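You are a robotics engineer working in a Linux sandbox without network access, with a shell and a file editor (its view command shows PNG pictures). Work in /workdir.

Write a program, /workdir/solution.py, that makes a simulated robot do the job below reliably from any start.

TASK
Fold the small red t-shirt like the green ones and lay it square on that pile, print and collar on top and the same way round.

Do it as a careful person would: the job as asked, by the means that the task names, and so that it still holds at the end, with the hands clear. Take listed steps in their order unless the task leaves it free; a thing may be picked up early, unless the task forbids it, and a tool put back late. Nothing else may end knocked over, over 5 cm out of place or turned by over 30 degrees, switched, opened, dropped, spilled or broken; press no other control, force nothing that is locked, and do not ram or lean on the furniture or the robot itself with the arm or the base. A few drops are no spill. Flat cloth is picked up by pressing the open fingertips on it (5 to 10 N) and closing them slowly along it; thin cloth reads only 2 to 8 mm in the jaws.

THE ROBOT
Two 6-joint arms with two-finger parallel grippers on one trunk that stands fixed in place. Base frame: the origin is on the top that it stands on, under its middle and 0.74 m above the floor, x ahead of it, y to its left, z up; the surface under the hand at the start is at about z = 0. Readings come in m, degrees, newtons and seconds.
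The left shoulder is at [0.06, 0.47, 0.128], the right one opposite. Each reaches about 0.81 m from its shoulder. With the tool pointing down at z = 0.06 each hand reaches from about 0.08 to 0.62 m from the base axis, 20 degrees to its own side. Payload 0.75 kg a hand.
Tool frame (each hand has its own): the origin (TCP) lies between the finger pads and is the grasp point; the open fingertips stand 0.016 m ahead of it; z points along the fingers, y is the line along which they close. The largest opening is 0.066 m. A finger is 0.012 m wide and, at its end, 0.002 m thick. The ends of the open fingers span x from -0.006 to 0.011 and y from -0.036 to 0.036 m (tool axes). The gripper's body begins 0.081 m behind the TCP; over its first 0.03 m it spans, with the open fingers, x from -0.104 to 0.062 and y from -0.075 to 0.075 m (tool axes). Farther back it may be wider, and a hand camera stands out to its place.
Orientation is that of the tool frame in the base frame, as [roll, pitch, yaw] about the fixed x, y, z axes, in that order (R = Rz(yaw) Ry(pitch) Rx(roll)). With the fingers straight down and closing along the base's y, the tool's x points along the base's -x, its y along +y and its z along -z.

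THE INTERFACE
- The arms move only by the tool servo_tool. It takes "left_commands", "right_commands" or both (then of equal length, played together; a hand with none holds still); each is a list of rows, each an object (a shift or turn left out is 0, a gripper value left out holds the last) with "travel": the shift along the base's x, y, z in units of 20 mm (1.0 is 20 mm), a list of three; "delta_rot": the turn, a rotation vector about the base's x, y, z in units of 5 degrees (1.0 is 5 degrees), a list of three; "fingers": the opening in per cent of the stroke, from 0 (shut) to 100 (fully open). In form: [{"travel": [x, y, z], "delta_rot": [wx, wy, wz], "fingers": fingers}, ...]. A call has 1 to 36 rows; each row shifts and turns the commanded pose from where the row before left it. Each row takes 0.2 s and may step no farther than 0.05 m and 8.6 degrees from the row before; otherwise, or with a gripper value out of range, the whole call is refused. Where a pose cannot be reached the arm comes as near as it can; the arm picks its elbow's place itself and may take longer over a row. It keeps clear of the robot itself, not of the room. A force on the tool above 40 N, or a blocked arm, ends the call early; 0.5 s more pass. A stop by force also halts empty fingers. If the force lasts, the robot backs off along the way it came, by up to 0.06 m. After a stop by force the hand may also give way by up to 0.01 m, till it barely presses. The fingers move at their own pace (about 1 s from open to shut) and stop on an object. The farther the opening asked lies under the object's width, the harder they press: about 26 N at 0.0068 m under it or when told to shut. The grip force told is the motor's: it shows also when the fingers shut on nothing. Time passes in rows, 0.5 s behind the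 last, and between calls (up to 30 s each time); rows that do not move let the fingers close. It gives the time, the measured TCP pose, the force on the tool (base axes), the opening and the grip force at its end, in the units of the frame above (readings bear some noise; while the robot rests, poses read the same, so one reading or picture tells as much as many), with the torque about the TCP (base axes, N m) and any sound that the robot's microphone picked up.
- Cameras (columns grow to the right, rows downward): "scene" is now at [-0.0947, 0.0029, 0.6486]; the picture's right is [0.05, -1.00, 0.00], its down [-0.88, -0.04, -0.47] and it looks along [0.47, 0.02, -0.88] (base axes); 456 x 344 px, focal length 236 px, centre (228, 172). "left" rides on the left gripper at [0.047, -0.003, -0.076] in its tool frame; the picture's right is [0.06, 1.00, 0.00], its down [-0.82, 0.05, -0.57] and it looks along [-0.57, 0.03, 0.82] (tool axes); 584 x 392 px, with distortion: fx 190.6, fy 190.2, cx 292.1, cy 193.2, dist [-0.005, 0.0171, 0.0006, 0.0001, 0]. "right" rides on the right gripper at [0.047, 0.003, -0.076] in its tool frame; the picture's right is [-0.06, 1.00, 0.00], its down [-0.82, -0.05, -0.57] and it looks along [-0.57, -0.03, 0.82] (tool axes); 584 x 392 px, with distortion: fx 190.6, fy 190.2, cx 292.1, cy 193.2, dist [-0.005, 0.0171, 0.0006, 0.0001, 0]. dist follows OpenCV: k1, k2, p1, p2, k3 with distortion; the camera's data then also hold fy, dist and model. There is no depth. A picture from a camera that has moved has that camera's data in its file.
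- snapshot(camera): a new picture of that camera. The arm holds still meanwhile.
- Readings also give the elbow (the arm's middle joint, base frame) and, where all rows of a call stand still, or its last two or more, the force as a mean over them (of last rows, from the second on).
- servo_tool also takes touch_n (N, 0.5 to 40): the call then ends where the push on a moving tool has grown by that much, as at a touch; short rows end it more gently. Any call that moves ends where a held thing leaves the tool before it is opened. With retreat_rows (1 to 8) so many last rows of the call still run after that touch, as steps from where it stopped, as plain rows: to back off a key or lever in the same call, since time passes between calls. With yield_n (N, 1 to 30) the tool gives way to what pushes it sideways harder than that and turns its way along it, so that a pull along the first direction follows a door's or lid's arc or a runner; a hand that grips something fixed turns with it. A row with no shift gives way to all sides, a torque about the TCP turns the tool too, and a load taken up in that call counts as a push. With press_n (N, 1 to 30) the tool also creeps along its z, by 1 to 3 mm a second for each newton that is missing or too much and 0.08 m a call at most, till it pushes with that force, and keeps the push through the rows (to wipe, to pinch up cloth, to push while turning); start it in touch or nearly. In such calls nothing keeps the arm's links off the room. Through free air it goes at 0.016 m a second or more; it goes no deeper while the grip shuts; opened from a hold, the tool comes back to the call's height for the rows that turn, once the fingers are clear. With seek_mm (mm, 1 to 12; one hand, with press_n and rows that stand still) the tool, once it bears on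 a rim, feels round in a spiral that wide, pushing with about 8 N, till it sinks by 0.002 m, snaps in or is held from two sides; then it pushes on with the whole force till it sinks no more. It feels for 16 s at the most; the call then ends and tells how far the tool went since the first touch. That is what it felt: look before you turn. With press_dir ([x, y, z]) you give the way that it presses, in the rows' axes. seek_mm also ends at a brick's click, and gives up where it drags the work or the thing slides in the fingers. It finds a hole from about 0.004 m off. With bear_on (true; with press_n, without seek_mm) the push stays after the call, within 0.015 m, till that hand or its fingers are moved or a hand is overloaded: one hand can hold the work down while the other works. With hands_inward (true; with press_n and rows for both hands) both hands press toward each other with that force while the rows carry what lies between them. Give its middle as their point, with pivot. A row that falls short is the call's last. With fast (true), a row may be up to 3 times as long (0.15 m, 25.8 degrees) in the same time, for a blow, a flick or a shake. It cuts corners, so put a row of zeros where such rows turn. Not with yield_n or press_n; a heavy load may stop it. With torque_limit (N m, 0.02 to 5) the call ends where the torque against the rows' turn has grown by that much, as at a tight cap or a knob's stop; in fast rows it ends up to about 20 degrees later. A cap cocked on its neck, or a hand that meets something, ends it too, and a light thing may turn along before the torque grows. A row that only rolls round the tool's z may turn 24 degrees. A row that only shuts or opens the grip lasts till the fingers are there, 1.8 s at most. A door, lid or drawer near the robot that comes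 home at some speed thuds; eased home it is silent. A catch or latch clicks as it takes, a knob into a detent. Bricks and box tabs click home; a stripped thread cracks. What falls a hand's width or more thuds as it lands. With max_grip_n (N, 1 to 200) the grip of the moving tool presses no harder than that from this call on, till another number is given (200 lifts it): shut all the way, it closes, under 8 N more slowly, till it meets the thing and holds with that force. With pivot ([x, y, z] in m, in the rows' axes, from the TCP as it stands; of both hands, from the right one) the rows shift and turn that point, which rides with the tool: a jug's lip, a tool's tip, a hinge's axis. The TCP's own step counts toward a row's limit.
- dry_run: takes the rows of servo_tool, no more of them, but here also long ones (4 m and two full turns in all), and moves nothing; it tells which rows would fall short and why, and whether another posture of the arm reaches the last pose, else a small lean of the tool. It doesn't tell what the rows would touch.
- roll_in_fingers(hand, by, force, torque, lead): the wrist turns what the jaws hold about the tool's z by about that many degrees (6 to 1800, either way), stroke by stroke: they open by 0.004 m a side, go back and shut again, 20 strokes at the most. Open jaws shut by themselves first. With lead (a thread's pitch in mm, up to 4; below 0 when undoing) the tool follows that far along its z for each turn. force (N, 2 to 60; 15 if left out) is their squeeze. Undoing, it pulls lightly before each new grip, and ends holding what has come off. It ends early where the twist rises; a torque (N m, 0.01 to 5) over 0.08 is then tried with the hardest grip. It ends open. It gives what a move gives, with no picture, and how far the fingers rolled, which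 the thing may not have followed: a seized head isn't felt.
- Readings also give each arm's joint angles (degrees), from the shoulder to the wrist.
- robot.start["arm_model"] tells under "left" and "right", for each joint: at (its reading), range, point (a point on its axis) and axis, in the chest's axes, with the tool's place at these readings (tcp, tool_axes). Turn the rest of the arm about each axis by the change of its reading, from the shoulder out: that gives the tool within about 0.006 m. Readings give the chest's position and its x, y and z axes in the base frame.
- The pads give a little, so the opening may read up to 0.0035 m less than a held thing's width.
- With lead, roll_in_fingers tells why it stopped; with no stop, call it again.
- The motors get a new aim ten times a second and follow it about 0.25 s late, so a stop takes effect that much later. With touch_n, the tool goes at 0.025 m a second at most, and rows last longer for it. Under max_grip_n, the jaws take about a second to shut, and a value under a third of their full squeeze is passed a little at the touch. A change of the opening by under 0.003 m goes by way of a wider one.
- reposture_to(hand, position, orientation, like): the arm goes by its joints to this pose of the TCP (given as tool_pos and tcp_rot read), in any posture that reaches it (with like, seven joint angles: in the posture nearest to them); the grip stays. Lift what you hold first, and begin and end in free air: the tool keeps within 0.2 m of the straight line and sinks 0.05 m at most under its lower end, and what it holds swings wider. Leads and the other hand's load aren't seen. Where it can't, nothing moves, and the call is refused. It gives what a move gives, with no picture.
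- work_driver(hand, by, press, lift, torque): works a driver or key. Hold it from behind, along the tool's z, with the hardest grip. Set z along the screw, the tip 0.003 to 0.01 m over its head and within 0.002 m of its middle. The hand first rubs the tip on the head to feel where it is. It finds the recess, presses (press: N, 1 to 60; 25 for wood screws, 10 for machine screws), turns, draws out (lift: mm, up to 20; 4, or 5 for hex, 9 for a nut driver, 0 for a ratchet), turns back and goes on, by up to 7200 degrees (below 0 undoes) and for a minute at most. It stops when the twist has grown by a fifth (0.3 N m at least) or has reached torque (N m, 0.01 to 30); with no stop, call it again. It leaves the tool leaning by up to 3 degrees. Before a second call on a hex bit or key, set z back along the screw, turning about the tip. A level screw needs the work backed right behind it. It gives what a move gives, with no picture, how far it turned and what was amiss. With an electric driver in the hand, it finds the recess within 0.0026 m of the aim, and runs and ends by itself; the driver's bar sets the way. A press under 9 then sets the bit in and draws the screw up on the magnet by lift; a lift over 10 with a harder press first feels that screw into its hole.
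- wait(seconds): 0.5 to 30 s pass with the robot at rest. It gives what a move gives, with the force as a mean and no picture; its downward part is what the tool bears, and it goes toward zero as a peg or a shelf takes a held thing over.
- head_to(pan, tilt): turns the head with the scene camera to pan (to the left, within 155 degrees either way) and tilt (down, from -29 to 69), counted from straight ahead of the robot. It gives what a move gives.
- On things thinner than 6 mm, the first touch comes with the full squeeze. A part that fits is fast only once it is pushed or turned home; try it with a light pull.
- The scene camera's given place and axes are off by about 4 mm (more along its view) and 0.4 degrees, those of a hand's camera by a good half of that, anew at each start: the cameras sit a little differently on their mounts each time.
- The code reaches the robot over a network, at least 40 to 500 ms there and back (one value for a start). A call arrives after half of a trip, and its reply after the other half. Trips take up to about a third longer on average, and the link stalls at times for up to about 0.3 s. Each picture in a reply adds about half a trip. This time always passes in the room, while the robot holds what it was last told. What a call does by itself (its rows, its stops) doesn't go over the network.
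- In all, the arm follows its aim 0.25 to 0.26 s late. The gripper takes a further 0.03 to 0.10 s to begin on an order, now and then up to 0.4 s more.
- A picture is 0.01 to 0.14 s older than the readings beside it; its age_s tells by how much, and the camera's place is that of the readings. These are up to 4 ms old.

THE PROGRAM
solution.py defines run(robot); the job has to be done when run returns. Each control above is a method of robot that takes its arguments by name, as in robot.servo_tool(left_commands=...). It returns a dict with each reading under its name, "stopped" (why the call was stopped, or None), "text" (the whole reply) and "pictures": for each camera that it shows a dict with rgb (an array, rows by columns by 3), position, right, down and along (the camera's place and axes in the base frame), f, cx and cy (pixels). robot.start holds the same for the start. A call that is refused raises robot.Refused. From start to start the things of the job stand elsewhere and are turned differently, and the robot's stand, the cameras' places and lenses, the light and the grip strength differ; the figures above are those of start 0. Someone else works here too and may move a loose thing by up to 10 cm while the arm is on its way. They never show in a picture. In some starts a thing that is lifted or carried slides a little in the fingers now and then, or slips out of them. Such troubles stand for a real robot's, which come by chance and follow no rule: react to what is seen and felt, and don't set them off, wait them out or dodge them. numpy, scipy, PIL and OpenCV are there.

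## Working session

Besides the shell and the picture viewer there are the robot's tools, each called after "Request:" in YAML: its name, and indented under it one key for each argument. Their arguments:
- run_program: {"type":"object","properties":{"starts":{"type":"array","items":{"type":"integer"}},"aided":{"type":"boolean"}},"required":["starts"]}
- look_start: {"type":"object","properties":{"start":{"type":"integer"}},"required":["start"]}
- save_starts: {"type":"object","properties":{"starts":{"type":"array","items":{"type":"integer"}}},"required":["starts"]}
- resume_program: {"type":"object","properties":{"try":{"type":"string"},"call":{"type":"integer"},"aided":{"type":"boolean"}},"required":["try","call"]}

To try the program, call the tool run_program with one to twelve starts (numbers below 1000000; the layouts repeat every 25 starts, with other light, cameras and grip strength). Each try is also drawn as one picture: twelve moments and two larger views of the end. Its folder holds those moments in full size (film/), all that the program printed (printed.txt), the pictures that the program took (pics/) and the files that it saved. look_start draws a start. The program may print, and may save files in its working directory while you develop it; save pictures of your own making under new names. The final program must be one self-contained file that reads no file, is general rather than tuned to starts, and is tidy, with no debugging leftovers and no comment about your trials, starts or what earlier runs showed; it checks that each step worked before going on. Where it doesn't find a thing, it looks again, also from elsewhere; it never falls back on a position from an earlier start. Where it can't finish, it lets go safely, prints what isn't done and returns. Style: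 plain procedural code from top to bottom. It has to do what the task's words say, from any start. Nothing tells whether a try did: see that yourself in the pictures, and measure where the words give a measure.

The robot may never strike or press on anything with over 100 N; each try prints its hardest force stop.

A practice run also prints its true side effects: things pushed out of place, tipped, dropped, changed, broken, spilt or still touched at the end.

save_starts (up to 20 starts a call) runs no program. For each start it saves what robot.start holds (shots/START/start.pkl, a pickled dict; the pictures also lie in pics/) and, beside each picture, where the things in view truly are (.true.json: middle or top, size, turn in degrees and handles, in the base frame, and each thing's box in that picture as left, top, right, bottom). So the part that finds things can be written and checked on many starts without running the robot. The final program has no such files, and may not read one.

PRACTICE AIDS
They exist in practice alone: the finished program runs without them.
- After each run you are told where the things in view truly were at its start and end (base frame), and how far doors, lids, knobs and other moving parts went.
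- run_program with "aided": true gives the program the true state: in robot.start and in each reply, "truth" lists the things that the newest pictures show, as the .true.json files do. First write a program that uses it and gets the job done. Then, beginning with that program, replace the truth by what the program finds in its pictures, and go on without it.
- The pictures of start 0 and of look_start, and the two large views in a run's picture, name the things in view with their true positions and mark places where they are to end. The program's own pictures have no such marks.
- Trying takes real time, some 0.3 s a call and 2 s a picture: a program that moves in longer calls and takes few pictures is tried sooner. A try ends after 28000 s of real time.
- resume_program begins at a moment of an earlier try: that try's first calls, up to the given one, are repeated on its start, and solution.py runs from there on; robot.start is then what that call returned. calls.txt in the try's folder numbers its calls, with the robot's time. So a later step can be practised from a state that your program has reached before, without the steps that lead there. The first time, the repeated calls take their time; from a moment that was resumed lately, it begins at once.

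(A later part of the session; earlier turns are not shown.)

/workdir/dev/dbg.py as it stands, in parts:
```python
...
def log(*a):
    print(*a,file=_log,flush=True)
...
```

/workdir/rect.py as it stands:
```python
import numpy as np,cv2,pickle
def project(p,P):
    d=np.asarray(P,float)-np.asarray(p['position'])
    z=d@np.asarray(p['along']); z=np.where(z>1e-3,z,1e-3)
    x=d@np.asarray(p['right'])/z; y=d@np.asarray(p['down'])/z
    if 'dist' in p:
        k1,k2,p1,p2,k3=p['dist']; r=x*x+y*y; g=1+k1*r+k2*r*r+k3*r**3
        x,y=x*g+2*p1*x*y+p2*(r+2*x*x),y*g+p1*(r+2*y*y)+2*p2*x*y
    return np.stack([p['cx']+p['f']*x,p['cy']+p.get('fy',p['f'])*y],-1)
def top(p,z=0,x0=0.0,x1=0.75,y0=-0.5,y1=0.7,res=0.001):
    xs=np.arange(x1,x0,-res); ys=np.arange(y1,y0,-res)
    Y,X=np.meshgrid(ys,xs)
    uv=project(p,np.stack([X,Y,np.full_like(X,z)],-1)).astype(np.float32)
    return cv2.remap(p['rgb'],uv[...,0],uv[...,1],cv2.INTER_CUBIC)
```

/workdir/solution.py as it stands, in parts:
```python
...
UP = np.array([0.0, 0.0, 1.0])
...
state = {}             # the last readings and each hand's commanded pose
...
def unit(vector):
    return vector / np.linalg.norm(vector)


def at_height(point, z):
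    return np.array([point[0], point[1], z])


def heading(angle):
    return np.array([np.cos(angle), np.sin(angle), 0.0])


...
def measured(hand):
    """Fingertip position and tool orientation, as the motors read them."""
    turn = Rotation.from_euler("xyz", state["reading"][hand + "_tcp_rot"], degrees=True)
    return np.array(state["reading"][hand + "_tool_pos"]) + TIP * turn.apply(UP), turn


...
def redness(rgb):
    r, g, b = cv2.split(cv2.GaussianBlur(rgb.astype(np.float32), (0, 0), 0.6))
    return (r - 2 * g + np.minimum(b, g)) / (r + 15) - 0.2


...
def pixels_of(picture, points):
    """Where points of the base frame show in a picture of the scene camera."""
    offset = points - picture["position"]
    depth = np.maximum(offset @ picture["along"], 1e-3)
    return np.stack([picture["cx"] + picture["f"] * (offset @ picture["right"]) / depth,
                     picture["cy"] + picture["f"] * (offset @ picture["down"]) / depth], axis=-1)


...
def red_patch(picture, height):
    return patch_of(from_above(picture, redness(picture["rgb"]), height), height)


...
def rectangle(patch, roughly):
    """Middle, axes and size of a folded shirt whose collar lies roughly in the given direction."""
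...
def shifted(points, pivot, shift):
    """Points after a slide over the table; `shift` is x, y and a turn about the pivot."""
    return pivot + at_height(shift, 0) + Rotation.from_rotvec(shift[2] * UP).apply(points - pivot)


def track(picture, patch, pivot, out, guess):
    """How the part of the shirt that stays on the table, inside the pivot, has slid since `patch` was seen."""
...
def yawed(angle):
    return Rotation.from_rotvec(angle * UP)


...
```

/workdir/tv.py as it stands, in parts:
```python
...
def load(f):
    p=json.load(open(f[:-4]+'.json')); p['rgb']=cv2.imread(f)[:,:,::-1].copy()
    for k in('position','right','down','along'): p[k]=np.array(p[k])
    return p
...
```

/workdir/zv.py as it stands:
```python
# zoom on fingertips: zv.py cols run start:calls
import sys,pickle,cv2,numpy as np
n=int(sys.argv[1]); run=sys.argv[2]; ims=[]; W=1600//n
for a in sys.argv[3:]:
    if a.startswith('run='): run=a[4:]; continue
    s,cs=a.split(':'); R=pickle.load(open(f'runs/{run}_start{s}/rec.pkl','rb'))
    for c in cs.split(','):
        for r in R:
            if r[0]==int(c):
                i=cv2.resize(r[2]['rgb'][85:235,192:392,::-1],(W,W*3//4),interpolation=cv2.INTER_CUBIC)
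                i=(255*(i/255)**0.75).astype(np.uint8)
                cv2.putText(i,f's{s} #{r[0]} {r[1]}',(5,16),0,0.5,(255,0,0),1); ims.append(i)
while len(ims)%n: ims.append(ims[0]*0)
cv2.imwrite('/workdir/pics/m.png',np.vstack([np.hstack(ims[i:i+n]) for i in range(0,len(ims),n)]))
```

View /workdir/pics/m.png

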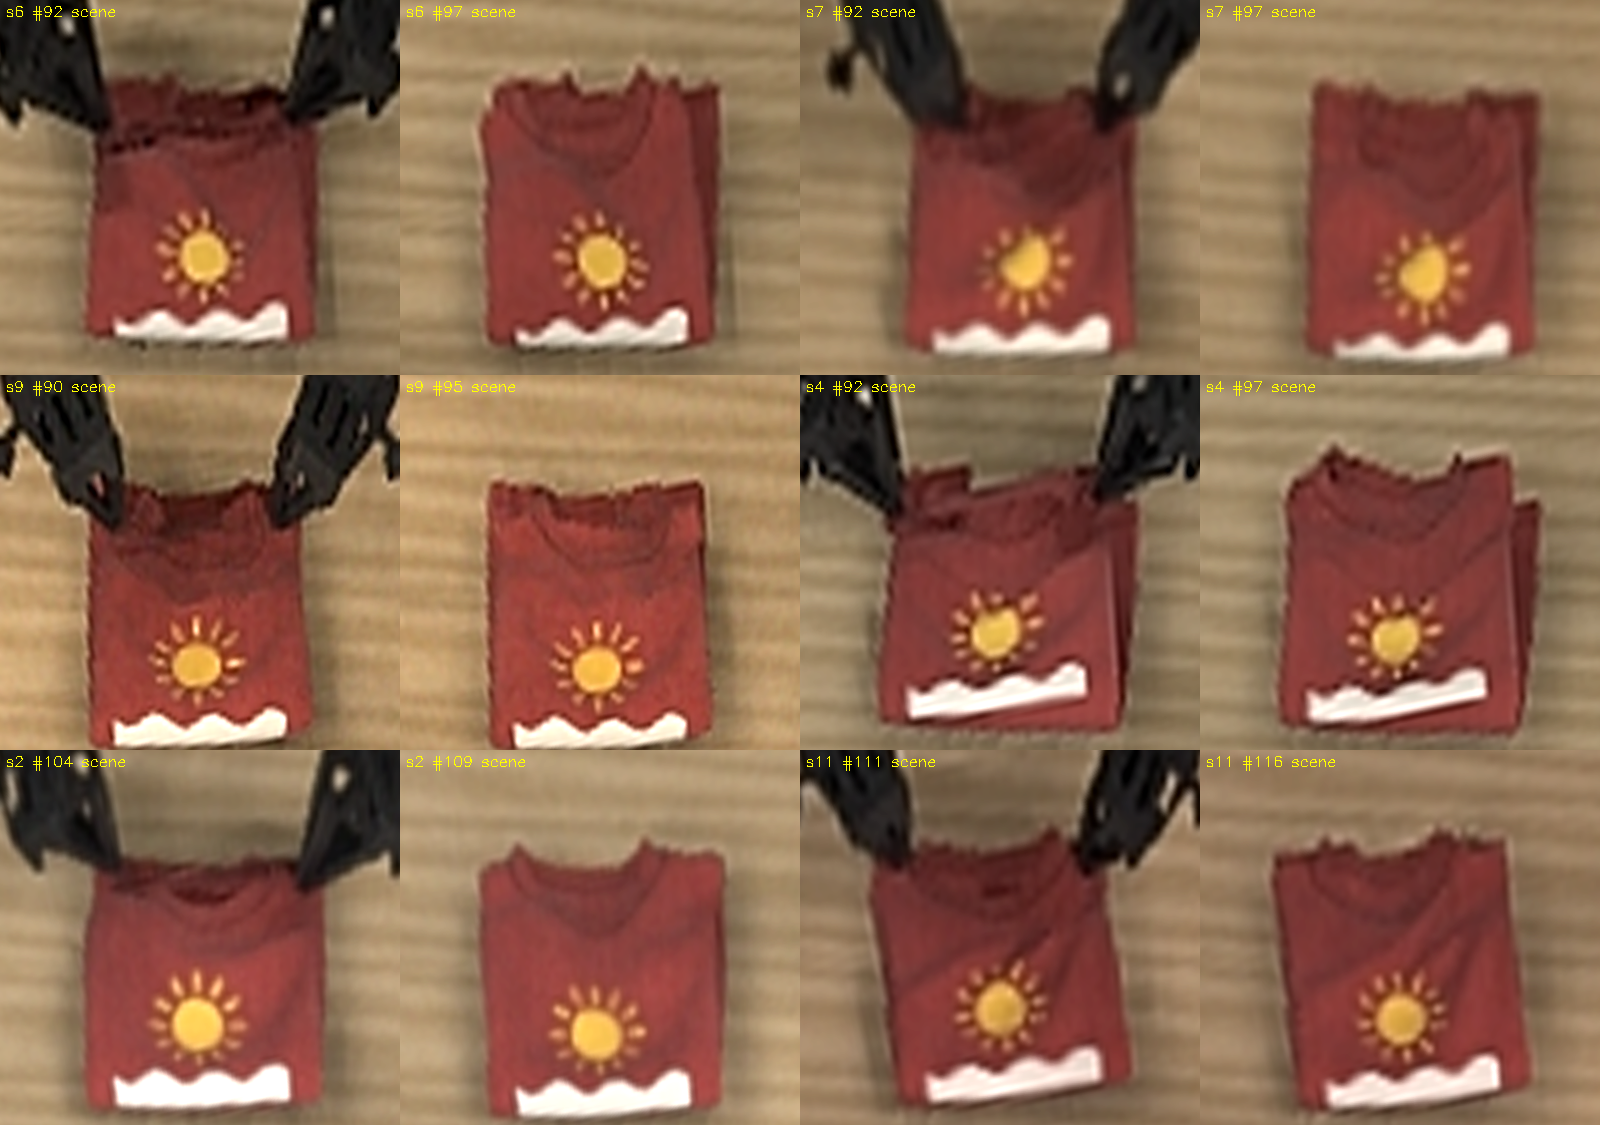

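```bash
cd /workdir && python3 gv.py 4 013 2:0,-1 11:0,-1 5:0,-1 7:0,-1 10:0,-1 1:0,-1
```

```text
(no output)
```

View /workdir/pics/m.png

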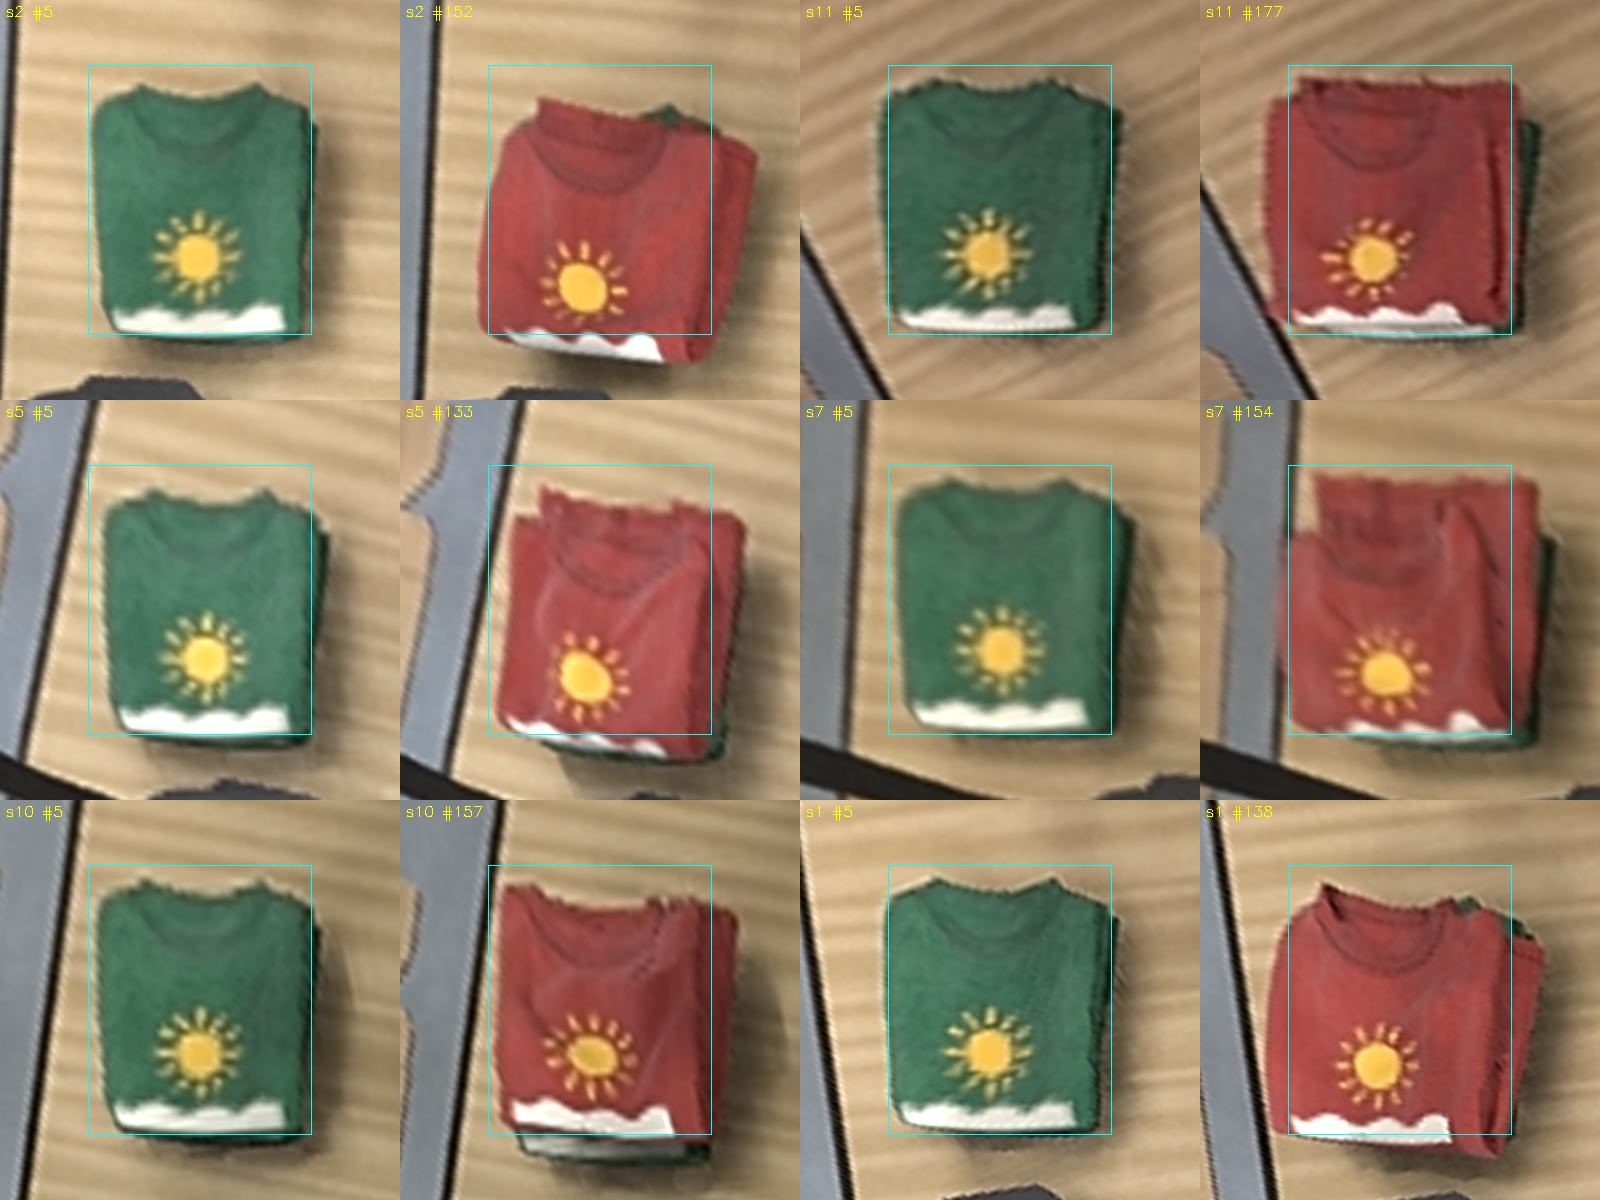

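```bash
cd /workdir && python3 pl.py 013 0.0 0.2 | grep -v "lean  *[0-9] " | cut -c1-170 | head -50; cat pl.py
```

```text
013 s8 21,24 r tip   79 -163 lean  -0 tilt  7.1  2.9 Fz 13.4 13.6 dz -0.6 W 2.4 of [46, 39]
013 s1 20,23 r tip   86 -150 lean  -0 tilt  6.9  2.8 Fz 16.4 13.2 dz -0.9 W 2.5 of [54, 38]
013 s9 21,24 r tip   89 -160 lean  -0 tilt  6.8  2.9 Fz 11.8 11.3 dz -2.0 W 3.0 of [53, 40]
013 s4 22,25 l tip   90  222 lean  -0 tilt  6.8  2.9 Fz 12.1 13.7 dz -0.5 W 2.2 of [43, 38]
013 s11 22,25 r tip   93 -146 lean  -0 tilt  7.0  2.7 Fz 11.9 11.2 dz -1.8 W 2.4 of [49, 39]
013 s10 22,25 r tip   93 -158 lean  -0 tilt  7.0  2.5 Fz  6.3 10.6 dz -2.4 W 3.2 of [43, 38]
013 s2 20,23 r tip   94 -160 lean  -0 tilt  6.8  2.6 Fz  6.7 11.3 dz -0.5 W 2.3 of [44, 38]
013 s7 22,25 l tip   95  182 lean  -0 tilt  7.1  2.8 Fz 12.1  9.8 dz -0.6 W 2.7 of [52, 40]
013 s0 22,25 l tip   96  151 lean  -1 tilt  7.1  2.9 Fz  8.8 11.6 dz -1.0 W 4.1 of [44, 38]
013 s5 20,23 l tip   98  156 lean  -0 tilt  6.8  2.7 Fz  8.8  8.9 dz -1.7 W 3.2 of [52, 39]
013 s3 30,33 l tip  102  168 lean  -0 tilt  6.8  2.6 Fz 11.1  8.6 dz -1.7 W 2.8 of [52, 39]
013 s6 22,25 l tip  106  154 lean  -1 tilt  7.0  2.6 Fz  6.4  7.9 dz -1.2 W 3.4 of [45, 38]
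013 s8 78,81 l tip  138   72 lean  21 tilt  9.1  4.4 Fz 16.8  9.9 dz -0.2 W 6.9 of [57, 60]
013 s11 80,83 l tip  146   65 lean  21 tilt 11.8  3.8 Fz 11.8  3.3 dz -5.5 W 0.0 of [53, 47]
013 s2 91,94 l tip  146   67 lean  21 tilt 15.2  6.9 Fz 12.3  3.4 dz -5.4 W 1.6 of [60, 60]
013 s0 81,84 r tip  148  -71 lean  22 tilt  9.1  4.0 Fz 23.8 10.0 dz -2.6 W 2.7 of [60, 60]
013 s8 79,82 r tip  148  -81 lean  20 tilt  9.0  4.1 Fz 18.4  8.0 dz -2.5 W 2.1 of [57, 60]
013 s11 98,101 l tip  151   65 lean  21 tilt 14.9  6.7 Fz 18.0  4.1 dz -5.9 W 1.6 of [54, 52]
013 s9 77,80 l tip  152   74 lean  21 tilt  9.0  4.1 Fz 10.9  4.1 dz -2.2 W 3.0 of [53, 49]
013 s1 75,81 l tip  152   69 lean  21 tilt  8.8  5.0 Fz 12.5  8.0 dz -2.6 W 1.7 of [52, 46]
013 s4 80,83 r tip  152  -46 lean  21 tilt  9.1  4.1 Fz 15.3  6.7 dz -1.7 W 8.5 of [60, 56]
013 s10 100,103 l tip  153   48 lean  21 tilt 15.1  7.0 Fz 14.5  0.4 dz -7.4 W 2.3 of [60, 60]
013 s10 82,85 l tip  155   62 lean  21 tilt 12.0  3.9 Fz 14.1  5.1 dz -6.5 W 1.5 of [60, 59]
013 s9 78,81 r tip  156  -80 lean  21 tilt  8.9  3.9 Fz  7.2  6.3 dz -1.5 W 2.6 of [53, 49]
013 s2 74,77 l tip  156   61 lean  21 tilt 12.4  4.3 Fz 14.3  7.8 dz -3.0 W 0.0 of [60, 56]
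013 s3 89,92 r tip  156  -68 lean  21 tilt 11.7  3.9 Fz 10.7  6.2 dz -2.4 W 2.8 of [50, 54]
013 s7 80,83 r tip  157  -70 lean  21 tilt 12.0  4.4 Fz 19.6  7.9 dz -1.4 W 2.5 of [50, 50]
013 s6 80,83 r tip  158  -76 lean  21 tilt 12.2  3.9 Fz 17.9  5.7 dz -4.4 W 2.4 of [60, 60]
013 s11 81,84 r tip  159  -80 lean  21 tilt 11.8  4.0 Fz 15.8  4.9 dz -3.7 W 2.0 of [53, 47]
013 s7 79,82 l tip  161   79 lean  21 tilt 11.7  3.9 Fz 11.0  5.5 dz -3.2 W 1.8 of [50, 50]
013 s1 76,82 r tip  162  -77 lean  22 tilt  8.7  4.7 Fz 24.5  6.5 dz -0.8 W 3.0 of [52, 46]
013 s0 80,83 l tip  163   80 lean  21 tilt  8.8  4.1 Fz 18.3  7.0 dz -1.9 W 3.1 of [60, 60]
013 s2 92,95 r tip  163  -83 lean  20 tilt 14.9  7.0 Fz 14.8  5.9 dz -4.1 W 6.2 of [60, 60]
013 s8 22,25 l tip  163  134 lean  -0 tilt  6.7  2.6 Fz  8.8  8.3 dz -1.3 W 2.1 of [46, 39]
013 s3 88,91 l tip  167   87 lean  21 tilt 11.9  3.8 Fz 14.0  5.4 dz -3.5 W 2.8 of [50, 54]
013 s11 99,102 r tip  168  -81 lean  21 tilt 14.8  6.5 Fz 14.3  3.2 dz -4.5 W 2.6 of [54, 52]
013 s2 75,78 r tip  168  -88 lean  20 tilt 11.9  4.1 Fz 16.8  6.6 dz -2.7 W 2.3 of [60, 56]
013 s5 77,80 l tip  169   91 lean  21 tilt  9.1  4.4 Fz 15.6  7.0 dz -2.3 W 6.2 of [50, 52]
013 s0 23,26 r tip  171 -151 lean  -0 tilt  6.9  2.9 Fz 16.3 13.3 dz -0.3 W 4.1 of [44, 38]
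013 s4 79,82 l tip  174  100 lean  19 tilt  9.2  4.5 Fz 18.7  9.9 dz -1.1 W 7.0 of [60, 56]
013 s5 78,81 r tip  175  -77 lean  21 tilt  8.7  4.2 Fz  8.2  6.4 dz -1.2 W 1.6 of [50, 52]
013 s10 101,104 r tip  175  -86 lean  18 tilt 14.8  6.5 Fz 24.7  3.7 dz -5.8 W 6.8 of [60, 60]
013 s9 22,25 l tip  175  133 lean  -0 tilt  6.8  2.8 Fz 14.0  9.1 dz -0.9 W 2.2 of [53, 40]
013 s6 79,82 l tip  176   87 lean  21 tilt 11.9  4.1 Fz 13.8  4.1 dz -2.8 W 2.0 of [60, 60]
013 s4 23,26 r tip  178  -67 lean  -0 tilt  6.9  2.9 Fz 12.4  8.1 dz -1.5 W 5.2 of [43, 38]
013 s11 23,26 l tip  179  148 lean  -0 tilt  6.7  2.6 Fz 10.6  9.9 dz -1.3 W 2.0 of [49, 39]
013 s1 21,24 l tip  181  149 lean  -0 tilt  7.0  3.0 Fz 15.1 16.1 dz  0.0 W 2.1 of [54, 38]
013 s2 21,24 l tip  182  145 lean  -0 tilt  7.0  2.6 Fz 12.8  9.0 dz -0.1 W 2.3 of [44, 38]
013 s10 83,86 r tip  184  -88 lean  20 tilt 11.7  3.9 Fz 13.6  3.0 dz -6.2 W 4.4 of [60, 59]
013 s10 23,26 l tip  186  134 lean  -0 tilt  6.6  2.6 Fz  6.1  8.4 dz -1.7 W 2.5 of [43, 38]
# list all pinches of a run with the true (estimated) lean and tilt
import sys,re,glob,pickle,numpy as np
from scipy.spatial.transform import Rotation as Ro
rows=[]
for run in sys.argv[1].split(','):
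  for d in sorted(glob.glob(f'runs/{run}_start*'),key=lambda s:int(s.split('start')[-1])):
    L=open(d+'/log.txt').read().split('\n'); R={r[0]:r for r in pickle.load(open(d+'/rec.pkl','rb'))}
    for i,l in enumerate(L):
        if not l.startswith('PINCH'): continue
        n=len(eval(l[6:l.index(']')+1]))
        sn=[x for x in L[:i] if 'snapshot' in x][-2*n:]
        for a,b in zip(sn[:n],sn[n:]):
            h=a.split()[4]; ra,rb=R[int(a.split()[0][1:])][3],R[int(b.split()[0][1:])][3]
            e=[x for x in L[:i] if x.startswith('hand_error '+h)][-1]; e=[float(v) for v in re.findall(r'-?\d+\.?\d*',e)]
            T=[Ro.from_rotvec(e[3:6],degrees=True)*Ro.from_euler('xyz',r[h+'_tcp_rot'],degrees=True) for r in (ra,rb)]
            p=np.array(ra[h+'_tool_pos'])
            rows.append((p[0],'%s s%s %s,%s %s tip %4d %4d lean %3.0f tilt %4.1f %4.1f Fz %4.1f %4.1f dz %4.1f W %.1f'%(run,d.split('start')[-1],a.split()[0][1:],b.split()[0][1:],h[0],p[0]*1e3,p[1]*1e3,-np.degrees(np.arcsin(T[0].apply([1,0,0])[2])),*[abs(np.degrees(np.arcsin(t.apply([0,1,0])[2])))*np.sign(t.apply([0,1,0])[2]*T[0].apply([0,1,0])[2]) for t in T],ra[h+'_contact_force'][2],rb[h+'_contact_force'][2],1e3*(rb[h+'_tool_pos'][2]-p[2]),rb[h+'_width']*1e3)+l[l.index(']')+1:]))
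if len(sys.argv)>2: rows=sorted(r for r in rows if float(sys.argv[2])<r[0]<float(sys.argv[3]))
for r in rows: print(r[1])
```

```bash
cd /workdir && python3 zv.py 6 013 8:78,81,79,82 11:80,83,81,84 2:74,77,91,94 4:79,82,80,83 9:77,80,78,81 5:77,80,78,81 7:79,82 10:82,85 6:79,82
```

```text
(no output)
```

View /workdir/pics/m.png

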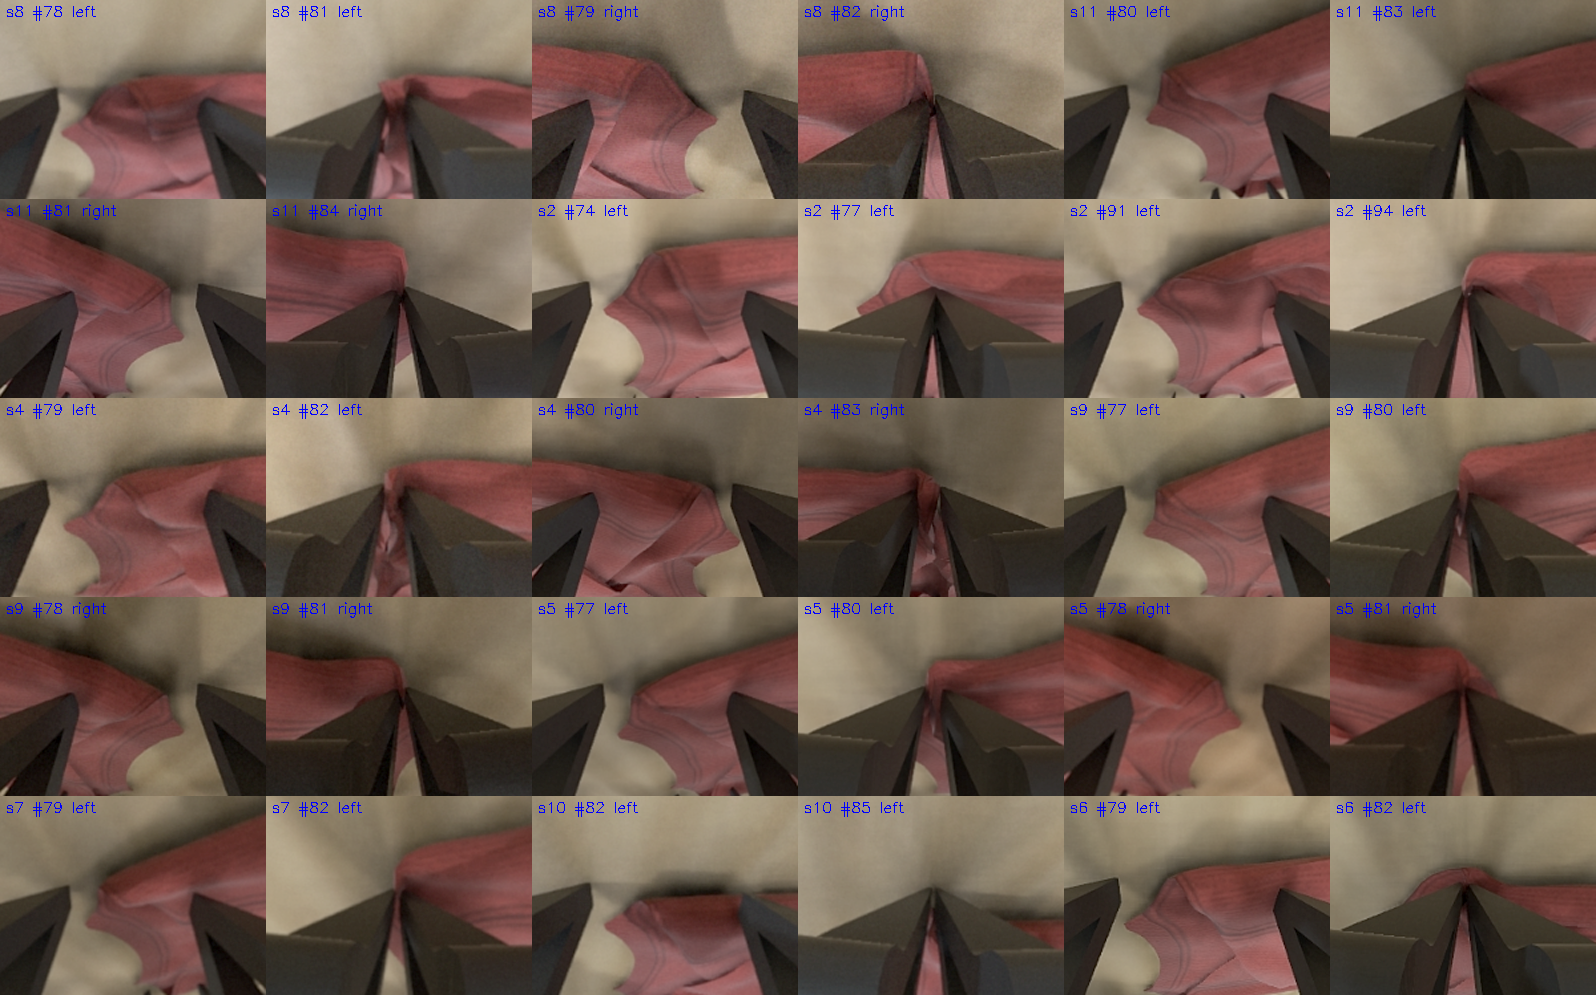

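```bash
cd /workdir && python3 ev.py 013 all | grep "s2 \|s5 \|s11\|s7 " | cut -c1-100; for s in 2 5 11; do grep "snapshot.*scene" runs/013_start$s/log.txt | cut -d' ' -f1 | tail -12 | tr '\n' ' '; echo; done
```

```text
s2  #109 ang  -0.7 L 202 W 185/190 skew  -6 neck 196, 18 hem 199,-13 top 32 z 11
s2  #119 ang   1.8 L 204 W 183/192 skew  -8 neck 198, 18 hem 202,-14 top 32 z 11
s2  #152 ang  -8.3 L 209 W 178/189 skew  -9 neck 190, 30 hem 206,-28 top 74 z 52 | dang -11.3 near  
s5  #95  ang  -1.8 L 207 W 174/179 skew   3 neck 190, -5 hem 206, -1 top 37 z 13
s5  #105 ang   9.1 L 210 W 172/177 skew   0 neck 191, -3 hem 207, -2 top 35 z 12
s5  #133 ang   2.5 L 215 W 167/174 skew   0 neck 189,  8 hem 210,-14 top 74 z 53 | dang -8.5 near  1
s7  #97  ang  -1.1 L 205 W 183/185 skew  -6 neck 175, 10 hem 202, -6 top 37 z 13
s7  #108 ang   3.0 L 207 W 181/184 skew  -5 neck 179, 10 hem 204, -7 top 37 z 13
s7  #141 ang   1.5 L 214 W 176/193 skew  -8 neck 175, 22 hem 211,-18 top 74 z 53 | dang -1.5 near   
s7  #154 ang   1.5 L 215 W 177/192 skew -10 neck 176, 24 hem 211,-20 top 74 z 53 | dang -1.5 near   
s11 #116 ang   5.8 L 202 W 187/187 skew  -2 neck 193, 12 hem 197,-11 top 37 z 11
s11 #126 ang -17.7 L 204 W 187/188 skew  -1 neck 195, 11 hem 199,-10 top 35 z 11
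s11 #135 ang -26.7 L 205 W 188/187 skew  -0 neck 195, 11 hem 199,-10 top 34 z 11
s11 #163 ang -30.3 L 207 W 182/186 skew  -2 neck 193, 20 hem 200,-18 top 72 z 52 | dang -2.3 near  1
s11 #177 ang -30.4 L 209 W 182/185 skew  -4 neck 193, 20 hem 202,-18 top 74 z 52 | dang -2.4 near  1
#104 #109 #110 #111 #119 #120 #134 #137 #140 #143 #146 #152 
#90 #95 #96 #97 #105 #106 #115 #118 #121 #124 #127 #133 
#118 #126 #127 #135 #136 #145 #148 #151 #154 #157 #163 #177 
```

```bash
cd /workdir && python3 rv.py 6 013 crop=60,260,70,230 box=0.1,0.5,-0.25,0.25,0.004 5:106,115,118,121,124,127 11:136,145,148,151,154,157 2:120,134,137,140,143,146; cp pics/m.png pics/m1.png; python3 rv.py 6 013 box=0.1,0.5,-0.25,0.25,0.004 5:113,116,119,122,125,128 11:143,146,149,152,155,158; python3 -c "
import cv2,numpy as np
cv2.imwrite('pics/m.png',np.vstack([cv2.imread('pics/m1.png'),cv2.imread('pics/m.png')]))"
```

```text
(no output)
```

View /workdir/pics/m.png

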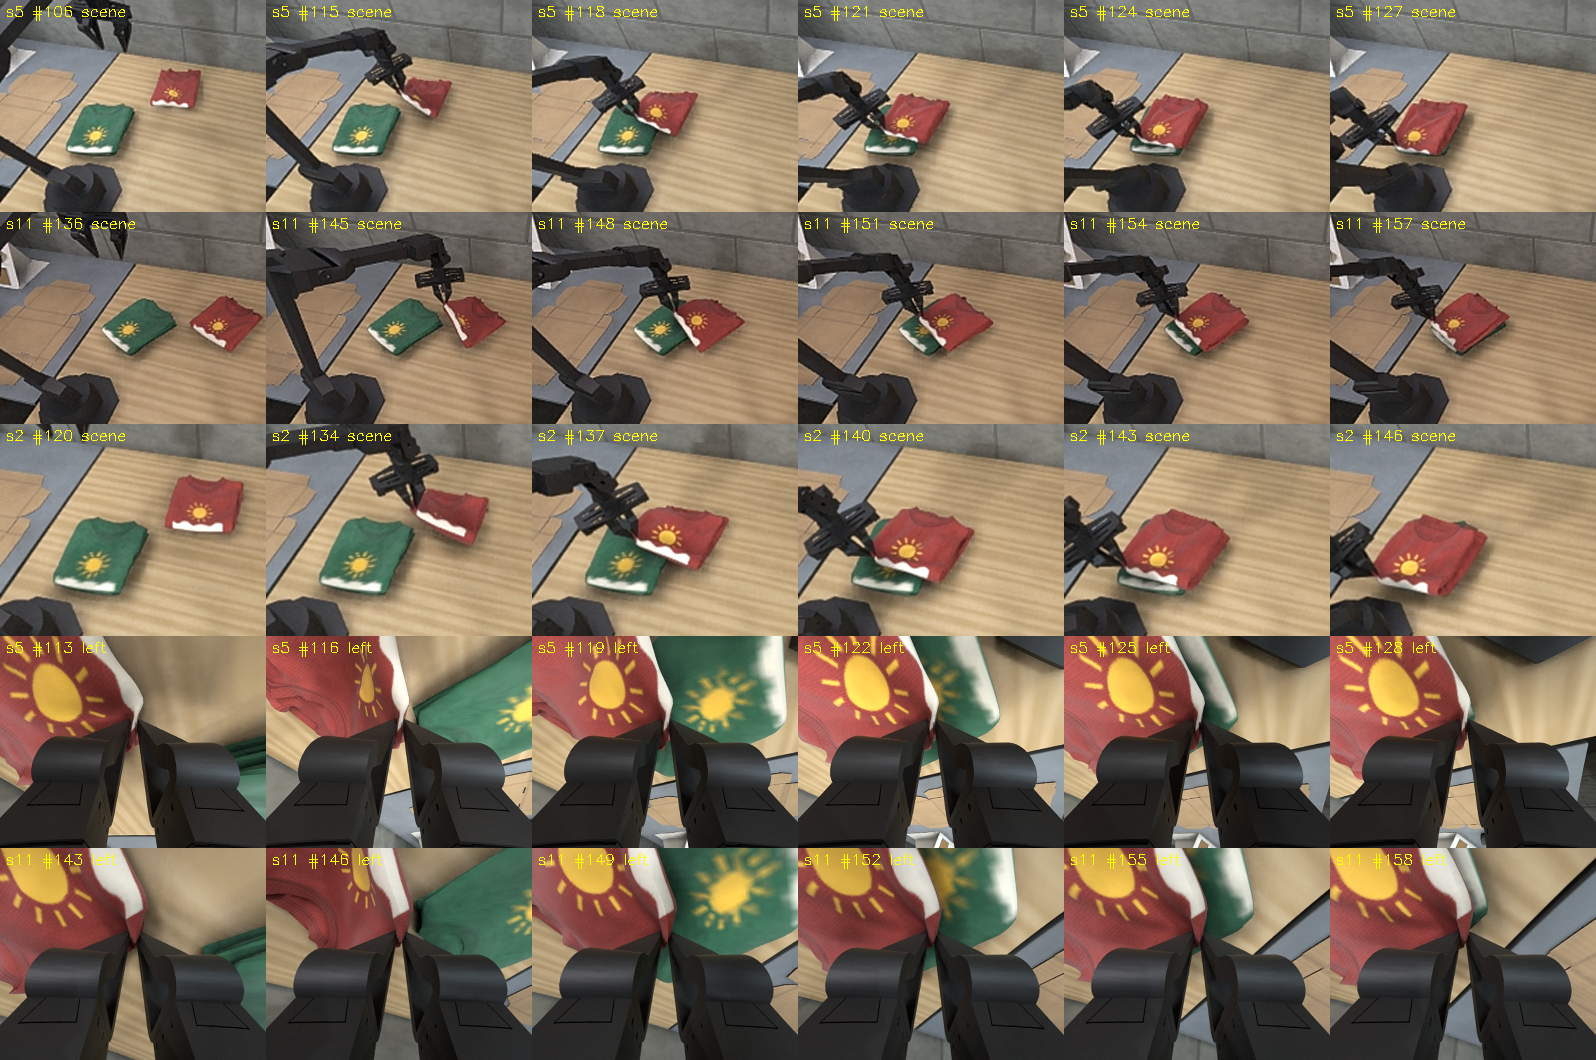

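```bash
cd /workdir && cat > eg.py <<'E'
# eg.py RUN: true motion of hem and neck through the end fold, in the strip's frame (x along toward the hem, y left)
import sys,re,glob,pickle,numpy as np
def red(r): return [t for t in r[4] if 'red' in t['name']][0]
for d in sorted(glob.glob(f'runs/{sys.argv[1]}_start*'),key=lambda s:int(s.split('start')[-1])):
    L=open(d+'/log.txt').read().split('\n'); R={r[0]:r for r in pickle.load(open(d+'/rec.pkl','rb'))}
    ii=[i for i,l in enumerate(L) if l.startswith('STRIP')]
    if len(ii)<2: continue
    B=L[ii[-2]-1:ii[-1]]
    cs=[int(l.split()[0][1:]) for l in B if 'snapshot' in l and 'scene' in l]
    r=red(R[cs[0]]); C=np.array(r['corners'])[:,:2]; o=np.argsort(C[:,0]); far=C[o[2:]].mean(0); near=C[o[:2]].mean(0)
    a=(far-near)/np.linalg.norm(far-near); c=np.array([-a[1],a[0]])
    s='s%-2s W %3.0f/%3.0f'%(d.split('start')[-1],1e3*np.ptp(C[o[:2]]@c),1e3*np.ptp(C[o[2:]]@c))
    s+=' neck0 %4.0f %3.0f hem'%tuple(1e3*np.array([(r['neck'][:2]-far)@a,(r['neck'][:2]-far)@c]))
    for k in cs:
        q=red(R[k]); H=np.array(q['own_corners'])[:2,:2].mean(0)-far
        s+=' |%3.0f %3.0f'%(1e3*H@a,1e3*H@c)
    s+='  neck'
    for k in cs[-2:]:
        q=red(R[k]); H=np.array(q['neck'][:2])-far
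        s+=' |%3.0f %3.0f z%2.0f'%(1e3*H@a,1e3*H@c,1e3*q['neck'][2])
    print(s)
E
python3 eg.py 013; sed -n '/STRIP/,$p' runs/013_start8/log.txt | tail -75 | cut -c1-150 | grep -v "repost\|snapshot"
```

```text
s0  W 162/178 neck0 -432  -1 hem | -3   1 |-16   1 |-16   1 |  4  -2 |  3   4  neck |-27   5 z34 |-20  14 z 9
s1  W 181/180 neck0 -426   1 hem | -9  10 |-18   5 |-19   5 | -6   9 | -6   8  neck |  8  14 z15 | 10  16 z 5
s2  W 169/182 neck0 -425  13 hem | -7   6 |-13   6 |-13   5 |  5   2 |  5   5  neck |-19  14 z31 |  2  19 z 8
s3  W 168/177 neck0 -431  -5 hem | -6   1 |-17   2 |-17   3 |  8   8 |  9   9  neck |-22  -6 z42 | 12   8 z 8
s4  W 181/175 neck0 -425   2 hem | -3   3 |-22  10 |-22  10 |-11  11 |-10  11  neck |-50  23 z39 | -2  30 z14
s5  W 166/166 neck0 -432  -5 hem | -3  -1 |-14   1 |-14   1 |  4  -1 |  4  -1  neck |-14   3 z 8 |-11   0 z 6
s6  W 171/176 neck0 -430  -5 hem | -7   2 |-20   9 |-20  10 |  6   9 |  7  10  neck |-42  17 z33 |-14  32 z21
s7  W 159/174 neck0 -430  -2 hem | -3   4 |-11   4 |-11   4 | 10   5 |  9   6  neck |-29   8 z29 |-19  12 z15
s8  W 191/196 neck0 -429  -4 hem | -4   2 |-23  11 |-23  11 | -7  10 |-10   7  neck |-40   8 z26 | -3  12 z 8
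s9  W 164/164 neck0 -432   0 hem | -6   5 |-23   2 |-23   1 |  2   3 |  1   3  neck |-29   1 z18 |-30  -2 z 6
s10 W 173/180 neck0 -423   7 hem | -3  -2 | -4  -2 | -4  -1 | 29  -1 | 29  -3  neck |  2  17 z44 | 26  14 z 7
s11 W 180/180 neck0 -423   6 hem | -7   1 |-13  -3 |-12  -4 |  8  -1 |  8  -2  neck |  0   4 z20 |  3   9 z 7
PACK [0.381 0.111] ang -29.5 {'length': 0.205, 'width': 0.207}
PILE [0.3   0.414] ang -31.4 {'length': 0.218, 'width': 0.186}
#115 servo_tool t=204.2 real=1205 | l n=10 tip [343 246  67] lag [-1  1 -1] F [-0.1, 1.0, 1.3] w 42.0
hand_error left [-19.2 -22.4  19. ] [1.4 6.5 1.1] 0.62 11 [-6.6  3.3]
#117 servo_tool t=206.9 real=1211 | l n=6 tip [377 246  15] lag [ 3 -4  6] F [1.5, -1.5, 13.5] w 40.7
#119 servo_tool t=210.7 real=1219 | l n=10 tip [371 252   3] lag [-3  3 -4] F [-2.1, 0.7, 1.2] w 0.0
PINCH [0.0] of [41]
#121 servo_tool t=212.9 real=1228 | l n=4 tip [369 253  44] lag [ -5   3 -13] F [1.1, -0.2, -2.7] w 42.4
#122 servo_tool t=215.8 real=1231 | l n=10 tip [378 419 295] lag [-2 -1 -5] F [-3.9, 0.4, -2.3] w 42.4 | r n=10 tip [ 381 -420  295] lag [ 1  0 -5] F 
PACK [0.381 0.111] ang -29.2 {'length': 0.204, 'width': 0.206}
PILE [0.294 0.422] ang -32.0 {'length': 0.222, 'width': 0.192}
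#127 servo_tool t=222.1 real=1240 | l n=10 tip [345 246  66] lag [ 1  2 -3] F [0.5, 0.7, 1.1] w 42.4
hand_error left [-22.6 -28.   27.6] [4.  6.4 2.7] 0.63 18 [-7.9  3.9]
#129 servo_tool t=225.6 real=1245 | l n=10 tip [379 418 296] lag [-1 -2 -4] F [-3.3, -0.2, -2.6] w 42.4 | r n=10 tip [ 381 -420  295] lag [ 1  0 -5] F
PACK [0.381 0.111] ang -29.2 {'length': 0.204, 'width': 0.206}
PILE [0.294 0.422] ang -32.1 {'length': 0.222, 'width': 0.191}
#134 servo_tool t=231.9 real=1254 | l n=10 tip [344 245  68] lag [ 0  2 -1] F [0.1, -0.3, 1.6] w 42.4
hand_error left [-19.4 -23.8  17.7] [1.3 6.6 1.3] 0.62 12 [-7.   3.5]
#136 servo_tool t=234.6 real=1258 | l n=6 tip [374 250   8] lag [-1  0  0] F [-0.1, -0.5, 4.5] w 42.0
#137 servo_tool t=235.6 real=1260 | l n=1 tip [374 249   7] lag [0 0 0] F [1.0, -1.1, 5.9] w 41.9
#138 servo_tool t=236.7 real=1262 | l n=1 tip [374 249   7] lag [-1  0  1] F [0.5, 0.0, 7.8] w 42.1
#140 servo_tool t=240.1 real=1268 | l n=10 tip [372 262   1] lag [-3 12 -3] F [-7.1, 8.5, 12.1] w 0.0
PINCH [0.0] of [42]
#142 servo_tool t=242.3 real=1276 | l n=4 tip [369 253  40] lag [ -6   3 -15] F [0.8, 0.3, -2.6] w 42.1
#143 servo_tool t=245.2 real=1279 | l n=10 tip [378 417 295] lag [-2 -3 -5] F [-2.9, 0.6, -2.5] w 42.1 | r n=10 tip [ 380 -420  295] lag [ 0  0 -5] F 
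END [0.351 0.104] ang -29.2 {'length': 0.191, 'width': 0.193}
#147 servo_tool t=252.1 real=1289 | l n=16 tip [461  42 163] lag [-4  1 -9] F [-5.1, 5.7, -2.8] w 65.9
#149 servo_tool t=256.9 real=1296 | l n=17 tip [383 420 289] lag [  3   0 -11] F [0.6, -0.1, -1.5] w 65.9 | r n=17 tip [ 380 -420  295] lag [ 0  0 -5]
nudge [-0.05632101  0.31783064 -0.0495408 ]
#152 servo_tool t=261.7 real=1302 | l n=9 tip [348 103  84] lag [-3 -1 -3] F [1.2, -0.9, 1.2] w 65.9
#153 servo_tool t=263.4 real=1304 | l n=4 tip [349 104  52] lag [-2  0 -2] F [-0.4, -0.6, 1.0] w 65.9
#154 servo_tool t=264.5 real=1306 | l n=1 tip [349 105  49] lag [-1  1 -3] F [0.5, -0.2, 2.0] w 65.9
#155 servo_tool t=265.6 real=1307 | l n=1 tip [349 105  48] lag [-2  1 -3] F [-0.1, -0.1, 2.2] w 65.9
#156 servo_tool t=266.7 real=1309 | l n=1 tip [349 105  47] lag [-2  1 -2] F [0.4, 0.4, 1.4] w 65.9
#157 servo_tool t=267.8 real=1310 | l n=1 tip [349 105  45] lag [-1  1 -3] F [-0.3, 0.5, 0.6] w 65.9
#158 servo_tool t=268.8 real=1311 | l n=1 tip [349 105  43] lag [-1  1 -3] F [0.2, -0.6, 1.9] w 65.9
#159 servo_tool t=270.2 real=1313 | l n=1 tip [349 105  42] lag [-1  1 -3] F [0.0, -1.3, 2.6] w 65.9
#160 servo_tool t=271.2 real=1314 | l n=1 tip [349 105  41] lag [-2  1 -3] F [0.3, -0.2, 1.6] w 65.9
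#161 servo_tool t=272.3 real=1316 | l n=1 tip [349 105  39] lag [-2  1 -2] F [-1.0, 0.4, 2.1] w 65.9
#162 servo_tool t=273.4 real=1317 | l n=1 tip [349 105  38] lag [-2  1 -3] F [0.5, -0.5, 1.7] w 65.9
#163 servo_tool t=274.5 real=1320 | l n=1 tip [349 106  37] lag [-2  1 -2] F [0.5, -1.8, 0.9] w 65.9
#164 servo_tool t=275.5 real=1323 | l n=1 tip [349 106  35] lag [-2  1 -2] F [0.3, -0.4, 1.4] w 65.9
#165 servo_tool t=276.6 real=1329 | l n=1 tip [349 106  33] lag [-2  1 -2] F [-0.7, 0.4, 1.1] w 65.9
#166 servo_tool t=280.5 real=1367 | l n=15 tip [317 416  25] lag [ 24 -12 -10] F [28.9, -9.3, -0.9] w 65.9
SLID
#167 servo_tool t=281.9 real=1369 | l n=3 tip [296 428  73] lag [  2   0 -23] F [1.8, -0.7, -2.4] w 65.9
#168 servo_tool t=283.3 real=1371 | l n=9 tip [299 425  92] lag [ -81    5 -208] F [9.4, -0.1, -7.5] w 65.9 | r n=9 tip [ 380 -420  295] lag [ 0  0 -5
END [0.331 0.153] ang -40.0 {'length': 0.192, 'width': 0.194}
```

```bash
cd /workdir && cat > eh.py <<'E'
import sys,re,glob,pickle,numpy as np,cv2,os
os.chdir('/tmp'); sys.path.insert(0,'/workdir')
import solution as S
from solution import *
os.chdir('/workdir'); S.log=lambda *a:None
def red(r): return [t for t in r[4] if 'red' in t['name']][0]
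ims=[]
for d in sorted(glob.glob(f'runs/{sys.argv[1]}_start*'),key=lambda s:int(s.split('start')[-1])):
    L=open(d+'/log.txt').read().split('\n'); R={r[0]:r for r in pickle.load(open(d+'/rec.pkl','rb'))}
    ii=[i for i,l in enumerate(L) if l.startswith('STRIP')]
    B=L[ii[-2]-1:ii[-1]]
    cs=[int(l.split()[0][1:]) for l in B if 'snapshot' in l and 'scene' in l]
    patch=red_patch(R[cs[0]][2],0.005); strip=rectangle(patch,heading(np.pi)); out=strip['along']
    crease=strip['middle']-0.02*out
    sh=track(R[cs[1]][2],patch,crease,out,at_height(0.005*out,0)); crease,out=shifted(crease,crease,sh),yawed(sh[2]).apply(out)
    c=np.cross(UP,-out); s='s%-2s'%d.split('start')[-1]
    for k,lo,hi in ((cs[2],0.06,0.025),(cs[3],0.07,0.035),(cs[4],0.07,0.035)):
        state['reading']=R[k][3]; pic=R[k][2]
        if k!=cs[4]: tip=(measured('left')[0]+measured('right')[0])/2
        else: tip=at_height(tip,0.015)
        top=tip-((tip-crease)@c)*c; up=unit(top-at_height(crease,0.02))
        P=top+np.arange(0.04,-0.22,-0.001)[:,None,None]*up+np.arange(0.15,-0.1501,-0.001)[None,:,None]*c
        uv=pixels_of(pic,P).astype(np.float32)
        m=cv2.remap(redness(pic['rgb']),uv,None,cv2.INTER_LINEAR)>0
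        rows=m[40+int(hi*1000):40+int(lo*1000)]
        l=np.median(150-rows.argmax(1)); r=np.median(rows[:,::-1].argmax(1)-150)
        s+=' | hands %3.0f edges %3.0f %4.0f mid %5.1f'%(1e3*(tip-crease)@c,l,r,(l+r)/2)
        if k!=cs[3]:
            i=cv2.remap(pic['rgb'],uv,None,cv2.INTER_CUBIC)[:,:,::-1].copy(); i[:,150]=255; i[[40+int(hi*1000),40+int(lo*1000)]]=200; cv2.putText(i,s[:3],(5,16),0,0.5,(0,255,255),1); ims.append(i[:,17:283])
    f=lambda q:(np.array(q['neck'])-np.array(q['own_corners'])[:2].mean(0))
    c0=-strip['across']
    print(s,' true neck %3.0f (was %3.0f) neck-hem %3.0f'%(1e3*(red(R[cs[4]])['neck']-crease)@c,1e3*(red(R[cs[0]])['neck']-strip['middle'])@c0,1e3*(f(red(R[cs[4]]))@c-f(red(R[cs[0]]))@c0)))
cv2.imwrite('pics/m.png',np.vstack([np.hstack(ims[i:i+6]) for i in range(0,len(ims),6)]))
E
python3 eh.py 013
```

```text
s0  | hands   1 edges  84  -85 mid  -0.5 | hands  -2 edges  84  -90 mid  -3.0 | hands  -2 edges  90  -91 mid  -0.5  true neck  12 (was   2) neck-hem   7
s1  | hands   2 edges 103  -81 mid  11.0 | hands   2 edges 101  -86 mid   7.5 | hands   2 edges 105  -92 mid   6.5  true neck  13 (was  -7) neck-hem  18
s2  | hands  -1 edges  97  -87 mid   5.0 | hands  -2 edges  98  -91 mid   3.5 | hands  -2 edges 103  -92 mid   5.5  true neck  15 (was  -0) neck-hem  16
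s3  | hands   5 edges  88  -83 mid   2.5 | hands   4 edges  83  -90 mid  -3.5 | hands   4 edges  87  -92 mid  -2.5  true neck   7 (was  -2) neck-hem   2
s4  | hands   6 edges  89  -95 mid  -3.0 | hands   8 edges  94 -101 mid  -3.5 | hands   8 edges  97 -102 mid  -2.5  true neck  10 (was  -2) neck-hem  19
s5  | hands  -6 edges  78  -84 mid  -3.0 | hands  -4 edges  81  -81 mid   0.0 | hands  -4 edges  84  -86 mid  -1.0  true neck  -9 (was  -9) neck-hem   1
s6  | hands  -2 edges  86  -84 mid   1.0 | hands   0 edges  89  -87 mid   1.0 | hands   0 edges  98  -88 mid   5.0  true neck  13 (was  -8) neck-hem  20
s7  | hands   3 edges  93  -82 mid   5.5 | hands   1 edges  88  -85 mid   1.5 | hands   1 edges  92  -88 mid   2.0  true neck  14 (was   1) neck-hem  11
s8  | hands  -3 edges  94  -88 mid   3.0 | hands   1 edges  95  -94 mid   0.5 | hands   1 edges  98 -100 mid  -1.0  true neck  -8 (was -12) neck-hem   9
s9  | hands  -9 edges  83  -83 mid   0.0 | hands  -8 edges  86  -82 mid   2.0 | hands  -8 edges  87  -87 mid   0.0  true neck -10 (was  -4) neck-hem  -8
s10 | hands   5 edges  89  -81 mid   4.0 | hands   4 edges  92  -87 mid   2.5 | hands   4 edges  94  -90 mid   2.0  true neck   9 (was   0) neck-hem  10
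s11 | hands  -7 edges  92  -88 mid   2.0 | hands  -5 edges  94  -92 mid   1.0 | hands  -5 edges  94  -94 mid   0.0  true neck   9 (was   3) neck-hem   4
```

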